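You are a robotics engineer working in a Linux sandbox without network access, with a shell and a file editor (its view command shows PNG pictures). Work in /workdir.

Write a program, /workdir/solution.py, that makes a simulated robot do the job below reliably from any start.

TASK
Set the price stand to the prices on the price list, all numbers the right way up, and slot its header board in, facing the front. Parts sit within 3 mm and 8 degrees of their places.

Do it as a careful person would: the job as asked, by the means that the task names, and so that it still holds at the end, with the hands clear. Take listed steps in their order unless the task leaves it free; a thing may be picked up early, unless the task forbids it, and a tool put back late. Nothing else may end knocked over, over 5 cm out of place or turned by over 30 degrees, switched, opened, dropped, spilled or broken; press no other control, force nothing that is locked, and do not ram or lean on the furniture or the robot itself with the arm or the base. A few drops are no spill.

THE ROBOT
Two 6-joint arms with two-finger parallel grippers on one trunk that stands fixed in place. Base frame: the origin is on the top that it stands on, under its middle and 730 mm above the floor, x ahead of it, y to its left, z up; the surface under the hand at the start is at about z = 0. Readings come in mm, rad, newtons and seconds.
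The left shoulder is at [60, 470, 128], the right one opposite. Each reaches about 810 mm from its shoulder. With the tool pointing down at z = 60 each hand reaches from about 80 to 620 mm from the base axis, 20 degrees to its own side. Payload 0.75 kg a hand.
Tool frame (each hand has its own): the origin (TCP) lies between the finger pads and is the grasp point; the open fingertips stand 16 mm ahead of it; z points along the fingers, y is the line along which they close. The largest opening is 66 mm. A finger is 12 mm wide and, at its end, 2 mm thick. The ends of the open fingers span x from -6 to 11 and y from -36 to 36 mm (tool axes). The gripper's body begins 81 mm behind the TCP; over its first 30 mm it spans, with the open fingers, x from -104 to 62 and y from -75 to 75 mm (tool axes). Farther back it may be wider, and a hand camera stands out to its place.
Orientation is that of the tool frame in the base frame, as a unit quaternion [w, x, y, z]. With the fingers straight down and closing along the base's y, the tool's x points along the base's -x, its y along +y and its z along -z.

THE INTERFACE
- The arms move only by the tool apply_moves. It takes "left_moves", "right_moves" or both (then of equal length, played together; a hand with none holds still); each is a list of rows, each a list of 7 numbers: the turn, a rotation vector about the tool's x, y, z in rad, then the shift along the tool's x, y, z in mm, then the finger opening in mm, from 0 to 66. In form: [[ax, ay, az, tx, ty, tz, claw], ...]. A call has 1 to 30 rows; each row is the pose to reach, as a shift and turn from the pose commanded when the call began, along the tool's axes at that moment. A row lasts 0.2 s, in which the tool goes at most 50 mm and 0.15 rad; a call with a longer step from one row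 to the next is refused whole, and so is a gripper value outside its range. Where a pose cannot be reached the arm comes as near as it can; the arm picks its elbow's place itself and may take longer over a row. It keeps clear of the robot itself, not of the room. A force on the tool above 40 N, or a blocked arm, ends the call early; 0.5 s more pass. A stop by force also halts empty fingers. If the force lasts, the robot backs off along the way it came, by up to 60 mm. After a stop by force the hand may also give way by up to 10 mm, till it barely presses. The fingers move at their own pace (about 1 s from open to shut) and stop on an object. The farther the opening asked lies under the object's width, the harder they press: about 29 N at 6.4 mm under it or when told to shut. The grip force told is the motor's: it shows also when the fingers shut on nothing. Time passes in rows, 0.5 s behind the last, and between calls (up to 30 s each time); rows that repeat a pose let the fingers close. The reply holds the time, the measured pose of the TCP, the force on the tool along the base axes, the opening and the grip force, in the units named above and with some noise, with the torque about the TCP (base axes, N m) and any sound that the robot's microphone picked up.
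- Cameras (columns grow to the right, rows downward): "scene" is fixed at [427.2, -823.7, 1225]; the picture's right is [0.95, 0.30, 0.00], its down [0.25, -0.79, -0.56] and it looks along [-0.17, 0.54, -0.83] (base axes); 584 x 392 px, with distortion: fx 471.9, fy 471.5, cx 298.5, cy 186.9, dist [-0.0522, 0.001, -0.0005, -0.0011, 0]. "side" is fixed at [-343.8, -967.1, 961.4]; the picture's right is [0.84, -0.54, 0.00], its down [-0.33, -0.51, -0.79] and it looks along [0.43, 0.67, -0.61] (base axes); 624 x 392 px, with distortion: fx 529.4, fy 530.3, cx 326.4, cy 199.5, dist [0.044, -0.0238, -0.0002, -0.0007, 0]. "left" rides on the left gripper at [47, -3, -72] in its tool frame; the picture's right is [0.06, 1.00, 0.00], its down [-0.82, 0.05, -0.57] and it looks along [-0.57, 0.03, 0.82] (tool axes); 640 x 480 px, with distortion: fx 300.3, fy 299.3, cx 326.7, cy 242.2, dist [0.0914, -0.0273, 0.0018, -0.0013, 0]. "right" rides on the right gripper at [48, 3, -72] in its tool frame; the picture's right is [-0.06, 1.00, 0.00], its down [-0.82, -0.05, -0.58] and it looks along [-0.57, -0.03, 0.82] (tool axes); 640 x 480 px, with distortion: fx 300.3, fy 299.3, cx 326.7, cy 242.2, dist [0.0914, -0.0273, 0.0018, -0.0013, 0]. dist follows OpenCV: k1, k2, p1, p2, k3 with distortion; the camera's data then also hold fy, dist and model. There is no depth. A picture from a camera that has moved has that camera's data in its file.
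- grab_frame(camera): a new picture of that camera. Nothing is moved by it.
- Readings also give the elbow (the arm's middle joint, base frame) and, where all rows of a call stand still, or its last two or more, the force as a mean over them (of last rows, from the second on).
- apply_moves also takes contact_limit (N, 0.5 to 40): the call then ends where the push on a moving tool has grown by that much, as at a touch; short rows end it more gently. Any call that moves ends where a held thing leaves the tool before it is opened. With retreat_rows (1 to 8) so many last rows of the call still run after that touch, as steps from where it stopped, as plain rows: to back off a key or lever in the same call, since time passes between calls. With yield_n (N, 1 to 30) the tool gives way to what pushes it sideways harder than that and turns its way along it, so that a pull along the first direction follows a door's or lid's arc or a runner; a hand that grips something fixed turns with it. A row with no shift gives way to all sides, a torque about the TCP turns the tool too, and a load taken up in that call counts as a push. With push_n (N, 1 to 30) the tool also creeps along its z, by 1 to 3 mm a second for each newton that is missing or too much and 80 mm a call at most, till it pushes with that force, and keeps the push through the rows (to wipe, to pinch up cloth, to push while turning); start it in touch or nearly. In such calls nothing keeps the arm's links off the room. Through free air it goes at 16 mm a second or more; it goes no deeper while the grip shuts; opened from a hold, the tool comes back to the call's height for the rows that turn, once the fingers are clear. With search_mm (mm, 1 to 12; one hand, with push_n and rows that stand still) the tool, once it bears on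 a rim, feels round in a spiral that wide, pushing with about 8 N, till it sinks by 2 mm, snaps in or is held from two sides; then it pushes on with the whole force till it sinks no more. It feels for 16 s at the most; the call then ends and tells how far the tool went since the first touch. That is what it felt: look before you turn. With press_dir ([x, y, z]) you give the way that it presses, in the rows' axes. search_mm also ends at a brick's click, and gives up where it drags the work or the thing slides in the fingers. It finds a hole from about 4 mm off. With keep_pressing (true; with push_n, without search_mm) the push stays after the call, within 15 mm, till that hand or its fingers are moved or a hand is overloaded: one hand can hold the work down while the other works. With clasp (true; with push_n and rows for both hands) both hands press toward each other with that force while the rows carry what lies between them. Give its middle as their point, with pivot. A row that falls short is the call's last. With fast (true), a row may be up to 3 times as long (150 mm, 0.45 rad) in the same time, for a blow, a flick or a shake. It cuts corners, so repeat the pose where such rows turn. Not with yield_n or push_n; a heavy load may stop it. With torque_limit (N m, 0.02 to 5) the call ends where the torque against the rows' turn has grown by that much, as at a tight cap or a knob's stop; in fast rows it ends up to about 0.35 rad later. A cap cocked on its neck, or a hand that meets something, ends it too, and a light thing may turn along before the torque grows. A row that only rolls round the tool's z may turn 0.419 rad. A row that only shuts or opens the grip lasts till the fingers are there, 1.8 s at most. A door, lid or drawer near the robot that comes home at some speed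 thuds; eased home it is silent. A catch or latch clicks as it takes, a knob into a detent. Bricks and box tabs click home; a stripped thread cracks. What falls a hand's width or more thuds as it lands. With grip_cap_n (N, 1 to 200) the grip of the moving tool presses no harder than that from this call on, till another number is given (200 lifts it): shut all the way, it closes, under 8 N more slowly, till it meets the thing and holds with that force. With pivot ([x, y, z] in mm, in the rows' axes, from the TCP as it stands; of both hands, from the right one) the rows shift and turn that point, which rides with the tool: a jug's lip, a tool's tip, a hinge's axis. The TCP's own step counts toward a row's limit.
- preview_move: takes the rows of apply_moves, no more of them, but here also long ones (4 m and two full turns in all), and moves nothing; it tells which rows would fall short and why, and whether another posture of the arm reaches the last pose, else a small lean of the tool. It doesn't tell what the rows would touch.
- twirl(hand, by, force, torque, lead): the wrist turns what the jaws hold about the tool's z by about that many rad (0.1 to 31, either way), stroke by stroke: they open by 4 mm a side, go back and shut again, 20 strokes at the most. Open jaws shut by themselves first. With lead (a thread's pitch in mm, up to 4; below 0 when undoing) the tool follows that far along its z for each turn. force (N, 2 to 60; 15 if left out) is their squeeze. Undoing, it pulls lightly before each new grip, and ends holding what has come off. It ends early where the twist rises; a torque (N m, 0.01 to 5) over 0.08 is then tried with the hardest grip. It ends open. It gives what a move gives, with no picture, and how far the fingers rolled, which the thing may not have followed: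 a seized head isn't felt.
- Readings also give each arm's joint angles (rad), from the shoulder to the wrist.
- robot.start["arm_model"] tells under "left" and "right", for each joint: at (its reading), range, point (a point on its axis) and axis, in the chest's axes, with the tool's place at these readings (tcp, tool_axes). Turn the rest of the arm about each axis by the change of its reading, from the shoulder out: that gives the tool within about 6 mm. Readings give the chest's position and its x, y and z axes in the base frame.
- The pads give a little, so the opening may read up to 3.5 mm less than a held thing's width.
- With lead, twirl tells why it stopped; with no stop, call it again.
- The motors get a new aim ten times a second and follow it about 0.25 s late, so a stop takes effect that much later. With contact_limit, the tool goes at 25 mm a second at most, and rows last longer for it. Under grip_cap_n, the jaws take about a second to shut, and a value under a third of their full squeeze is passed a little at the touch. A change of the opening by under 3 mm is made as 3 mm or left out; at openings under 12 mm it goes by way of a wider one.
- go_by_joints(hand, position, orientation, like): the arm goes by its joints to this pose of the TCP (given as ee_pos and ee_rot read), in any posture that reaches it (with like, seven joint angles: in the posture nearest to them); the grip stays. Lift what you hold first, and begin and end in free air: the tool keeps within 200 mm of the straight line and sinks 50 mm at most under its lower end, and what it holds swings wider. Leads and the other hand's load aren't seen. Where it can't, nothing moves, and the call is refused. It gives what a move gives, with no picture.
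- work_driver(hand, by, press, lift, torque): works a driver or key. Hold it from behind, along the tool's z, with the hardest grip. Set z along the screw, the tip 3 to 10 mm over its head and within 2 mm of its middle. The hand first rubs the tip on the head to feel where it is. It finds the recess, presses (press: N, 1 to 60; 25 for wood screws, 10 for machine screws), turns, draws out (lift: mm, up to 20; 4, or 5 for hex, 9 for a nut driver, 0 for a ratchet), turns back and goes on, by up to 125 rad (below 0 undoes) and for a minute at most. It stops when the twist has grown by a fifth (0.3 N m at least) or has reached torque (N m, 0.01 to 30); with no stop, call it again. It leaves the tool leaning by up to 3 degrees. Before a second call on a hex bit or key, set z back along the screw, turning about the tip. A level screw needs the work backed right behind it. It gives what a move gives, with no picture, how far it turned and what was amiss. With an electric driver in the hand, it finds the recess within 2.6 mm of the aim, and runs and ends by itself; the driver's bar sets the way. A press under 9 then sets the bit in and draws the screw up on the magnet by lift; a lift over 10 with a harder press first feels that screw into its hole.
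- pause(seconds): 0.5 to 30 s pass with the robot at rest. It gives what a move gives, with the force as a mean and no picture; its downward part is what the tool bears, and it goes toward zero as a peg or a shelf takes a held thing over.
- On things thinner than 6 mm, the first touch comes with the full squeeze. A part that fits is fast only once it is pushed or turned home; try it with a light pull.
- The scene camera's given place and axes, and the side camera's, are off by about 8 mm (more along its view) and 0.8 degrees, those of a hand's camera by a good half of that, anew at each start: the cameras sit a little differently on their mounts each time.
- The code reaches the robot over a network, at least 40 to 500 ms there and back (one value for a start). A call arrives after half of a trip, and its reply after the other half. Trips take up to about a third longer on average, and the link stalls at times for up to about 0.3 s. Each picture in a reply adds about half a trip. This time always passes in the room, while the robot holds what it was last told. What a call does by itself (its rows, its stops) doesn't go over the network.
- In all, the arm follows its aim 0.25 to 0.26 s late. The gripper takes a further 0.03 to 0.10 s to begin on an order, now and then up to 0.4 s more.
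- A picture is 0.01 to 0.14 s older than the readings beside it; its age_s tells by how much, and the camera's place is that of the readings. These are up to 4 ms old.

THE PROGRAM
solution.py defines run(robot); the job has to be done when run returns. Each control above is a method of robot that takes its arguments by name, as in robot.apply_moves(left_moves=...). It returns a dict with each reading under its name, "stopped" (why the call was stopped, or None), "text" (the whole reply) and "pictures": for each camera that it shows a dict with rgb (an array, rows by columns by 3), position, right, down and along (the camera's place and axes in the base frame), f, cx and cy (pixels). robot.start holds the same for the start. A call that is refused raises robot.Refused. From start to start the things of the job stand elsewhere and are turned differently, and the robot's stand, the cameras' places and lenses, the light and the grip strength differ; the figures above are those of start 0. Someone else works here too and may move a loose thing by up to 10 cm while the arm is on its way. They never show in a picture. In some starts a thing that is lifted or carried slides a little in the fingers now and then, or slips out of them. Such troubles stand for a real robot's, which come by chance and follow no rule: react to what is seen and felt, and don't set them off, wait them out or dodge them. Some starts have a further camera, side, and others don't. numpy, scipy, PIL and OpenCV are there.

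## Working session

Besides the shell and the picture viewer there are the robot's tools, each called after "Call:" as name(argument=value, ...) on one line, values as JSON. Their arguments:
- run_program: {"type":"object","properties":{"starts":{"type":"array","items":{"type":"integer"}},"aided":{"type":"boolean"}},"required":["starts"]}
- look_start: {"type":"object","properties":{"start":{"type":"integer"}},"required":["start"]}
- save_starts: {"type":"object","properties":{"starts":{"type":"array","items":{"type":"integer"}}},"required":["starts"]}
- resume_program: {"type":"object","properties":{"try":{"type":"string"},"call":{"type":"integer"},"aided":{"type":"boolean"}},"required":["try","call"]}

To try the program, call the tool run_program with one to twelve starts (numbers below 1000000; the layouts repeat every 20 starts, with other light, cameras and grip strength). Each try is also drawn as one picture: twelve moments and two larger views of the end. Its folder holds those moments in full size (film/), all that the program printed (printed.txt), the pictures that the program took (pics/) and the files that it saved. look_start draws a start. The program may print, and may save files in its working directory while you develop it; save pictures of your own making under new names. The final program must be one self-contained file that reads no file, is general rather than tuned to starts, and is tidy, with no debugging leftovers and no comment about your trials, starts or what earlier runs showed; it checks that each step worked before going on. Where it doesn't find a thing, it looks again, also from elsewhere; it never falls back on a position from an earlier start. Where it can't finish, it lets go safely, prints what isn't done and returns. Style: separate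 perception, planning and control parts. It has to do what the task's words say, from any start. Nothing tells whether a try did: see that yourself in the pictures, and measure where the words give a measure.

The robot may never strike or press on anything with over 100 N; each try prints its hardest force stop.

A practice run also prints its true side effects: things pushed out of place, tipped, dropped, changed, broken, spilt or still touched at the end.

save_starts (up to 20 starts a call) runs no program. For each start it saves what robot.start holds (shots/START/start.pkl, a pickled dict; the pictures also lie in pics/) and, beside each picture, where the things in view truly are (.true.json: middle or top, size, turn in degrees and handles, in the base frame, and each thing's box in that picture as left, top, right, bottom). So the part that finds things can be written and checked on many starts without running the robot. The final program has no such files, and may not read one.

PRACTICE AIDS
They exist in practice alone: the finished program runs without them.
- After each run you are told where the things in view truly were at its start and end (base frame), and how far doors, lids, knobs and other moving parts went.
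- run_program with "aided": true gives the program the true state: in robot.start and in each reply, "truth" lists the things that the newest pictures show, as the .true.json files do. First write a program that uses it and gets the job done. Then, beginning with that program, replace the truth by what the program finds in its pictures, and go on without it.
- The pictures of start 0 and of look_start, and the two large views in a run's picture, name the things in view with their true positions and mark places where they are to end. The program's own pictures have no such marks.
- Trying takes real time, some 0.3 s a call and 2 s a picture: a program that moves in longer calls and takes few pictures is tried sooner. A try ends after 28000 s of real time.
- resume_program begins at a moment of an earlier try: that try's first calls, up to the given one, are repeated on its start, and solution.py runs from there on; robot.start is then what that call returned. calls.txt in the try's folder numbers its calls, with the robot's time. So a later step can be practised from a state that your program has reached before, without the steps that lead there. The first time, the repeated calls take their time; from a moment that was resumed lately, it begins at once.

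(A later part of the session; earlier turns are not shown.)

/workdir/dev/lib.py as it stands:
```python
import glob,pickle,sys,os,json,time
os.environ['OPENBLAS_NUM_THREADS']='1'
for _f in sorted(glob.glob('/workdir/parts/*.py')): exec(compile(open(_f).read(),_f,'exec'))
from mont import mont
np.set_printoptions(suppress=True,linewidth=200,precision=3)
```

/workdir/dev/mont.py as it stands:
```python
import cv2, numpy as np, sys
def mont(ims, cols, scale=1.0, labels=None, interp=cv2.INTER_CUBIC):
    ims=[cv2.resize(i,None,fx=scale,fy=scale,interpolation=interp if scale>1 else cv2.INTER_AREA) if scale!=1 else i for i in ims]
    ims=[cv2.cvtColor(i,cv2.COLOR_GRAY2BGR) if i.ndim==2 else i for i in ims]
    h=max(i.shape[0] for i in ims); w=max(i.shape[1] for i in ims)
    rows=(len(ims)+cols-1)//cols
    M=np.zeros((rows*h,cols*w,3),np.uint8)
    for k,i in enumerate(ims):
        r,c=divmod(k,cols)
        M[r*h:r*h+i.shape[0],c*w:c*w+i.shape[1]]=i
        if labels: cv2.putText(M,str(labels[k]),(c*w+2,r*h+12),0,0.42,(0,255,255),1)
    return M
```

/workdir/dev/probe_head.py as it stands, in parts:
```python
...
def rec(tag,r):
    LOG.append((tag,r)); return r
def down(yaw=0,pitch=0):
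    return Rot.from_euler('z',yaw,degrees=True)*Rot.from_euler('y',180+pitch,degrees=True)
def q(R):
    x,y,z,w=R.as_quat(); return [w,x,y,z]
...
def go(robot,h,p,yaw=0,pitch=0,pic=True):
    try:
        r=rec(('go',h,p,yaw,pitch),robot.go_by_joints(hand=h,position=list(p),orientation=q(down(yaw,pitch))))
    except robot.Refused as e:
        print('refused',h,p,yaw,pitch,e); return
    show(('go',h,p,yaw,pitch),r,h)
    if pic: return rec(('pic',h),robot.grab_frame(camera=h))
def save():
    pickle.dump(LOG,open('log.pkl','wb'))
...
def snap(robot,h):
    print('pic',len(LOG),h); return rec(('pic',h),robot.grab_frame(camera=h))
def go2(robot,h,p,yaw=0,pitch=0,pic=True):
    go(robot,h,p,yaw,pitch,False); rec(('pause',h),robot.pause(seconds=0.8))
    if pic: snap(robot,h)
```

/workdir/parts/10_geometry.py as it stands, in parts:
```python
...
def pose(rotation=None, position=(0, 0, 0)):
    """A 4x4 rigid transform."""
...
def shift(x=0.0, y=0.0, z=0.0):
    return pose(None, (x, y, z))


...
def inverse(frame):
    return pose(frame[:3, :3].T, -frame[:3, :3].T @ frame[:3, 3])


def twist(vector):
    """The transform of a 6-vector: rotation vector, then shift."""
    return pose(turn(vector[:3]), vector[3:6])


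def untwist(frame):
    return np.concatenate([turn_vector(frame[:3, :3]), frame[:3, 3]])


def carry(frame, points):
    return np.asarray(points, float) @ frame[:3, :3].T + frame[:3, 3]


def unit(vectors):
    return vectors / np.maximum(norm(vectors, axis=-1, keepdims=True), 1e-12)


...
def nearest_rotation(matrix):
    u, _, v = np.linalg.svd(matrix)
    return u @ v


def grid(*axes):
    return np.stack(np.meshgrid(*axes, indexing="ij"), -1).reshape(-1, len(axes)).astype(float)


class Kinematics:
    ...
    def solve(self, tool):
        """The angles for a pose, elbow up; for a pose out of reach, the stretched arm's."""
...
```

View /workdir/v/a.png

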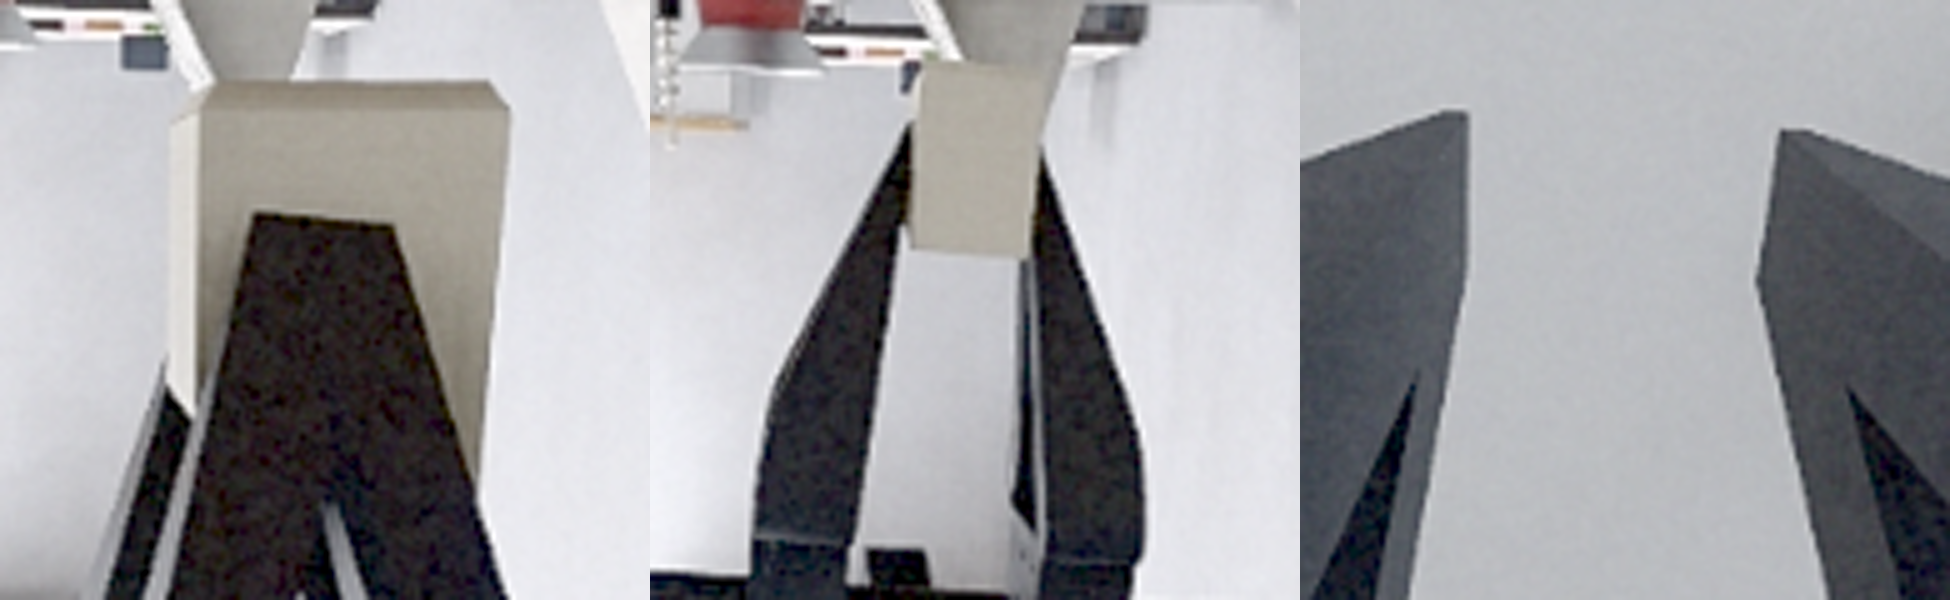

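```bash
cd /workdir; cat > parts/20_pictures.py <<'E'
# ======================================================================
# Perception: pictures, and fitting a model's edges to them
# ======================================================================

class View:
    """One picture and its lens."""

    def __init__(self, picture):
        self.rgb = np.asarray(picture["rgb"], np.float32)
        self.focal = np.array([picture["f"], picture.get("fy", picture["f"])])
        self.centre = np.array([picture["cx"], picture["cy"]])
        self.distortion = np.array(picture.get("dist", np.zeros(5)), float)
        axes = np.column_stack([picture["right"], picture["down"], picture["along"]])
        self.told = pose(nearest_rotation(axes), picture["position"])
        self.camera = self.told
        self.covered = np.zeros(self.rgb.shape[:2], np.uint8)

    @cached_property
    def smooth(self):
        return cv2.GaussianBlur(self.rgb, (0, 0), 0.7)

    def project(self, points):
        """Pixels of points that are given in the camera's frame."""
        flat = np.clip(points[..., :2] / np.maximum(points[..., 2:], 1e-3), -50, 50)
        x, y = flat[..., 0], flat[..., 1]
        k1, k2, p1, p2, _ = self.distortion
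        square = np.minimum(x * x + y * y, 2.0)
        scale = 1 + k1 * square + k2 * square ** 2
        return np.stack([x * scale + 2 * p1 * x * y + p2 * (square + 2 * x * x),
                         y * scale + 2 * p2 * x * y + p1 * (square + 2 * y * y)], -1) * self.focal + self.centre

    def pixels(self, points):
        """Pixels of points that are given in the base frame."""
        return self.project(carry(inverse(self.camera), points))

    def rays(self, pixels):
        """Lines of sight in the camera's frame, scaled to depth 1."""
        matrix = np.array([[self.focal[0], 0, self.centre[0]], [0, self.focal[1], self.centre[1]], [0, 0, 1]])
        flat = cv2.undistortPoints(np.array(pixels, float).reshape(-1, 1, 2), matrix, self.distortion)[:, 0]
        return np.column_stack([flat, np.ones(len(flat))])

    def at_height(self, pixels, height):
        """Where lines of sight meet a level plane."""
        ways, eye = self.rays(pixels) @ self.camera[:3, :3].T, self.camera[:3, 3]
        return eye + ways * ((height - eye[2]) / np.minimum(ways[:, 2:], -1e-3))

    def shows(self, pixels, margin=2):
        height, width = self.covered.shape
        u, v = pixels[..., 0], pixels[..., 1]
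        inside = (u >= margin) & (u <= width - 1 - margin) & (v >= margin + 1) & (v <= height - 1 - margin)
        return inside & (self.covered[np.clip(v, 0, height - 1).astype(int), np.clip(u, 0, width - 1).astype(int)] == 0)


def sample(image, pixels):
    """The image's values at any array of pixel positions."""
    flat = np.asarray(pixels, np.float32).reshape(-1, 2)
    count = len(flat)
    padded = np.zeros((count // 1024 + 1, 1024, 2), np.float32)
    padded.reshape(-1, 2)[:count] = flat
    values = cv2.remap(image, padded, None, cv2.INTER_LINEAR, borderMode=cv2.BORDER_REPLICATE)
    return values.reshape((-1,) + image.shape[2:])[:count].reshape(pixels.shape[:-1] + image.shape[2:])


def disc(size):
    return cv2.getStructuringElement(cv2.MORPH_ELLIPSE, (size, size))


def standardised(values):
    """Rows with zero mean and unit length, so that dot products are correlations."""
    return unit(values - values.mean(-1, keepdims=True))


class Solid:
    """A convex body; each face lists its corners anticlockwise as seen from outside."""

    def __init__(self, corners, faces):
        self.corners, self.faces = np.array(corners, float), faces
        first, second, third = (self.corners[[face[k] for face in faces]] for k in range(3))
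        self.normals = unit(np.cross(second - first, third - second))
        self.offsets = (self.normals * first).sum(1)

    @classmethod
    def box(cls, low, high):
        corners = [(x, y, z) for z in (low[2], high[2])
                   for x, y in ((low[0], low[1]), (high[0], low[1]), (high[0], high[1]), (low[0], high[1]))]
        return cls(corners, [(0, 3, 2, 1), (4, 5, 6, 7), (0, 1, 5, 4), (1, 2, 6, 5), (2, 3, 7, 6), (3, 0, 4, 7)])

    def distance(self, points):
        """Distance to the nearest face's plane; negative inside."""
        return (points @ self.normals.T - self.offsets).max(-1)

    def hides(self, points, eye, margin):
        """Whether the body, grown by the margin, lies between the points and the eye."""
        gap = self.offsets + margin - points @ self.normals.T
        rate = (eye - points) @ self.normals.T
        crossing = gap / np.where(np.abs(rate) < 1e-9, 1e-9, rate)
        enters = np.where(rate < 0, crossing, 0).max(1)
        leaves = np.where(rate >= 0, crossing, 1).min(1)
        return np.maximum(enters, 0) < np.minimum(leaves, 1)

    def ridges(self):
        """Each edge's two ends and the normals of its two faces."""
        sides = {}
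        for normal, face in zip(self.normals, self.faces):
            for ends in zip(face, face[1:] + face[:1]):
                sides.setdefault(tuple(sorted(ends)), []).append(normal)
        return [(self.corners[a], self.corners[b], *normals) for (a, b), normals in sides.items()]


PRINTED, OUTLINE, CREASE, STROKE = range(4)


class Edges:
    """Points along a model's edges.

    PRINTED edges and bright STROKEs lie in one face. An OUTLINE counts where just one
    of its two faces is seen, a CREASE where both are. `colour` weighs red, green and
    blue into a value that rises toward `rising`, or either way where that is zero.
    """

    def __init__(self, lines):
        rows = []
        for group, (start, end, count, kind, rising, colour, faces) in enumerate(lines):
            start, end = np.array(start, float), np.array(end, float)
            for part in (np.arange(count) + 1) / (count + 1):
                rows.append((start + part * (end - start), unit(end - start), kind, rising, colour,
                             faces[0], faces[-1], group))
        (self.points, self.along, self.kind, self.rising, self.colour,
         self.face, self.other_face, self.group) = (np.array(column) for column in zip(*rows))

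    def facing(self, eye):
        sight = unit(eye - self.points)
        one, other = (sight * self.face).sum(1), (sight * self.other_face).sum(1)
        least, most = np.minimum(one, other), np.maximum(one, other)
        return np.where(self.kind == OUTLINE, (least < 0) & (most > 0.08), least > 0.15)


def rectangle(corner, first, second, spacing, inward, colour):
    """The four PRINTED lines of a rectangle whose normal is first x second."""
    corner, first, second = (np.array(v, float) for v in (corner, first, second))
    normal = unit(np.cross(first, second))
    sides = [(corner, first, second), (corner + second, first, -second),
             (corner, second, first), (corner + first, second, -first)]
    return [(start, start + run, max(1, round(norm(run) / spacing)), PRINTED, inward * unit(across), colour, [normal])
            for start, run, across in sides]


@dataclass
class Matches:
    """For each edge point in view, the strongest edges of the picture across it."""
    index: np.ndarray
    pixels: np.ndarray
    normals: np.ndarray
    offsets: np.ndarray
    strengths: np.ndarray


def match_edges(view, edges, seen_as, reach, screens=()):
    """Searches `reach` pixels across the edges of a model that lies at `seen_as` in the
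    camera's frame. Screens are (solid, its pose in the model's frame, margin)."""
    eye = inverse(seen_as)[:3, 3]
    points = carry(seen_as, edges.points)
    pixels = view.project(points)
    usable = edges.facing(eye) & (points[:, 2] > 20) & view.shows(pixels, 3)
    for solid, place, margin in screens:
        local = inverse(place)
        usable[usable] = ~solid.hides(carry(local, edges.points[usable]), carry(local, eye), margin)
    index = np.flatnonzero(usable)
    points, pixels = points[index], pixels[index]
    along = unit(view.project(points + 0.1 * edges.along[index] @ seen_as[:3, :3].T) - pixels)
    normals = np.column_stack([-along[:, 1], along[:, 0]])
    side = (normals * (view.project(points + 0.1 * edges.rising[index] @ seen_as[:3, :3].T) - pixels)).sum(1)
    normals[side < 0] *= -1

    steps = np.arange(-reach - 3.5, reach + 3.6, 0.5)
    patch = (pixels[:, None, None] + steps[:, None, None] * normals[:, None, None]
             + np.array([-1.5, 0, 1.5])[:, None] * along[:, None, None])
    profile = (sample(view.smooth, patch).mean(2) * edges.colour[index, None]).sum(-1)
    slope = profile[:, 8:-4] - profile[:, 4:-8]
    ridge = profile[:, 6:-6] - (profile[:, 12:] + profile[:, :-12]) / 2 - np.abs(profile[:, 12:] - profile[:, :-12]) / 2
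    signed = edges.rising[index].any(1)[:, None]
    response = np.where((edges.kind[index] == STROKE)[:, None], ridge, np.where(signed, slope, np.abs(slope)))

    before, at, after = response[:, :-2], response[:, 1:-1], response[:, 2:]
    free = view.shows(patch[:, 7:-7, 1], 1)
    strengths = np.where((at >= before) & (at > after) & (at > 2.5) & free, at, 0)
    offsets = steps[7:-7] + 0.25 * (before - after) / np.minimum(before - 2 * at + after, -1e-3)
    best = np.argsort(-strengths, 1)[:, :3]
    return Matches(index, pixels, normals, np.take_along_axis(offsets, best, 1), np.take_along_axis(strengths, best, 1))


def pixel_slopes(view, seen_as, points):
    """Pixels of model points, and how they move with a twist of the model in its own frame."""
    moves = np.concatenate([np.cross(np.eye(3), points[:, None]) * 1e-4,
                            np.broadcast_to(np.eye(3) * 1e-2, (len(points), 3, 3))], 1)
    pixels = view.project(carry(seen_as, points))
    moved = view.project(carry(seen_as, points[:, None] + moves))
    return pixels, (moved - pixels[:, None]) / np.repeat([1e-4, 1e-2], 3)[:, None]


@dataclass
class Fit:
    """A model's pose in a camera's frame, with the information matrix of a twist of it."""
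    seen_as: np.ndarray
    information: np.ndarray
    visible: np.ndarray
    agreeing: np.ndarray

    @property
    def share(self):
        return len(self.agreeing) / max(len(self.visible), 1)


def spread(turning, shifting):
    """The covariance of a twist, from standard deviations in degrees and mm."""
    return np.diag(np.concatenate([np.broadcast_to(turning, 3) * DEG, np.broadcast_to(shifting, 3)]) ** 2)


def fit_edges(view, edges, guess, doubt, reaches, screens=(), start=None):
    """Refines the pose `guess`, of covariance `doubt`, with ever shorter searches."""
    seen_as, stiffness = guess if start is None else start, np.linalg.inv(doubt)
    for reach in reaches:
        found = match_edges(view, edges, seen_as, reach, screens)
        if len(found.index) < 6:
            return Fit(seen_as, np.zeros((6, 6)), found.index, found.index[:0])
        rows = np.arange(len(found.index))
        trust = np.minimum(found.strengths / 12, 1) * found.strengths / np.maximum(found.strengths[:, :1], 1e-6)
        for scale in np.maximum(reach * np.array([0.6, 0.4, 0.25, 0.15]), 0.6):
            pixels, slopes = pixel_slopes(view, seen_as, edges.points[found.index])
            slopes = (slopes * found.normals[:, None]).sum(-1)
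            misses = found.offsets - ((pixels - found.pixels) * found.normals).sum(1)[:, None]
            weights = trust / (1 + (misses / (1.5 * scale)) ** 2) ** 2
            choice = weights.argmax(1)
            miss, weight = misses[rows, choice], weights[rows, choice] / scale ** 2
            information = slopes.T @ (slopes * weight[:, None])
            pull = slopes.T @ (weight * miss) + stiffness @ untwist(inverse(seen_as) @ guess)
            seen_as = seen_as @ twist(np.linalg.solve(information + stiffness, pull))
    return Fit(seen_as, information, found.index, found.index[(np.abs(miss) < 1.2) & (trust[rows, choice] > 0.15)])
E
cat > dev/fing2.py <<'E'
from lib import *
from scipy.optimize import least_squares
L=pickle.load(open('runs/004_start2/log.pkl','rb'))
def tool(r,h):
    w,x,y,z=r[h+'_ee_rot']; return pose(Rotation.from_quat([x,y,z,w]).as_matrix(),r[h+'_ee_pos'])
D=[];Ms={'left':[],'right':[]}
for i in range(20):
    s=pickle.load(open(f'shots/{i}/start.pkl','rb'))
    for j,h in enumerate(('left','right')):
        v=View(s['pictures'][h]); D.append((v,2*i+j,h,s[h+'_gripper_width'])); Ms[h].append(inverse(tool(s,h))@v.told)
for i in(5,7,9,11): D.append((View(L[i][1]['pictures']['left']),4,'left',L[i-1][1]['left_gripper_width']))
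for i in(22,73): D.append((View(L[i][1]['pictures']['right']),5,'right',L[i-1][1]['right_gripper_width']))
M={}
for h in Ms:
    m=np.mean(Ms[h],0); M[h]=pose(nearest_rotation(m[:3,:3]),m[:3,3]); print(h,untwist(M[h]).round(4).tolist(),np.std(Ms[h],0)[:3,3])
def model(g,w):
    xa,xb,t,gap,ox,oy,ix,iy=g; lines=[]; c=(.33,.33,.33); f=[(0,0,-1)]
    for s in(-1,1):
        y=s*(w/2+gap)
        lines+=[((xa,y,16),(xb,y,16),6,PRINTED,(0,-s,0),c,f),((xa,y+s*t,16),(xa+ox,y+s*(t+oy),-14),14,PRINTED,(1,0,0),c,f),((xb,y,16),(xb-ix,y+s*iy,-24),14,PRINTED,(0,-s,0),c,f)]
    return Edges(lines)
g=np.array([5.5,-5.5,1.5,1,8,13,12,0.]); off=np.zeros((40,6))
for v,k,h,w in D[:40]:
    e=model(g,w); best=None
    for d in grid([-5,0,5],[-5,0,5],[0]):
        f=fit_edges(v,e,inverse(shift(*d)@M[h]),spread(.3,10),(14,8,4))
        if best is None or len(f.agreeing)>len(best.agreeing): best=f
    off[k]=untwist(inverse(best.seen_as)@inverse(M[h]))
for R in(12,8,5,3,2):
    F=[match_edges(v,model(g,w),inverse(twist(off[k])@M[h]),R) for v,k,h,w in D]
    for it in range(3):
        def res(j,g,o):
            v,k,h,w=D[j];f=F[j]
            return ((v.project(carry(inverse(twist(o)@M[h]),model(g,w).points[f.index]))-f.pixels)*f.normals).sum(1)-f.offsets[:,0]
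        H=np.diag(np.r_[np.ones(8)*1e-2,np.tile([1/.005**2]*3+[1/3**2]*3,40)]); b=-H@np.r_[g*0,off.ravel()]
        for j,(v,k,h,w) in enumerate(D):
            r=res(j,g,off[k]);J=np.array([(res(j,g+e[:8],off[k]+e[8:])-r)/1e-5 for e in np.eye(14)*1e-5]).T
            W=(F[j].strengths[:,0]>15)/(1+(r/(R/4))**2)**2/.3**2; ix=np.r_[0:8,8+6*k:14+6*k]
            H[np.ix_(ix,ix)]+=J.T@(J*W[:,None]);b[ix]-=J.T@(W*r)
        d=np.linalg.solve(H,b);g=g+d[:8];off+=d[8:].reshape(-1,6)
print(g,off.mean(0),off.std(0),abs(off).max(0))
print([int(((abs(res(j,g,off[D[j][1]]))<1)&(F[j].strengths[:,0]>0)).sum()) for j in range(len(D))]); print(off[4:6])
E
python3 dev/fing2.py
```

```text
left [-0.4897, -0.4616, 1.4591, 47.3316, -3.5901, -72.3968] [0.582 0.139 0.822]
right [-0.4692, -0.498, 1.5747, 47.439, 3.2316, -71.1051] [0.687 0.12  0.457]
[ 7.287 -2.538  2.16  -0.039  6.154 12.81  14.448  4.067] [ 0.    -0.    -0.002  0.    -0.109 -2.319] [0.005 0.005 0.008 4.127 3.006 6.029] [ 0.019  0.015  0.032  9.21   7.888 18.118]
[54, 68, 65, 65, 66, 66, 48, 58, 64, 61, 63, 67, 37, 64, 14, 53, 19, 66, 46, 66, 35, 59, 52, 66, 37, 41, 16, 35, 68, 68, 67, 68, 65, 68, 52, 66, 68, 33, 67, 66, 68, 68, 68, 68, 68, 68]
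[[-0.008  0.003  0.009 -6.473 -3.806  5.869]
 [ 0.007  0.001  0.012  6.219 -1.57  -5.507]]
```

```bash
cd /workdir; cat dev/probe_head.py > solution.py; cat >> solution.py <<'E'
def go3(robot,h,p,R):
    try: rec(('go',h),robot.go_by_joints(hand=h,position=[float(a) for a in p],orientation=[float(a) for a in q(R)]))
    except robot.Refused as e: print('refused',e); return
    rec(('pause',h),robot.pause(seconds=0.9)); snap(robot,h)
def run(robot):
    rec(('start',),robot.start)
    rng=np.random.default_rng(int(abs(robot.start['left_ee_pos'][1])*10))
    for h,s in (('right',-1),('left',1)): go2(robot,h,(285,400*s,230),-90*s,pic=False)
    rec(('pic','scene'),robot.grab_frame(camera='scene'))
    for h,s in (('right',-1),('left',1)):
        for y,z in((400,210),(290,210),(180,210),(80,230)): go2(robot,h,(285,y*s,z),-90*s)
        go2(robot,h,(300,60*s,260),-10*s,-35)
        go2(robot,h,(340,260*s,200),0)
        for k in range(12):
            p=np.array([rng.uniform(170,330),s*rng.uniform(40,270),rng.uniform(120,190)])
            lean=rng.uniform(-15,35); side=rng.uniform(-15,15)
            R=Rot.from_rotvec([-s*lean,side,0],degrees=True)*down(-s*rng.uniform(-60,190))
            go3(robot,h,p,R)
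        go2(robot,h,(285,400*s,230),-90*s,pic=False)
    save()
E
```

```text
(no output)
```

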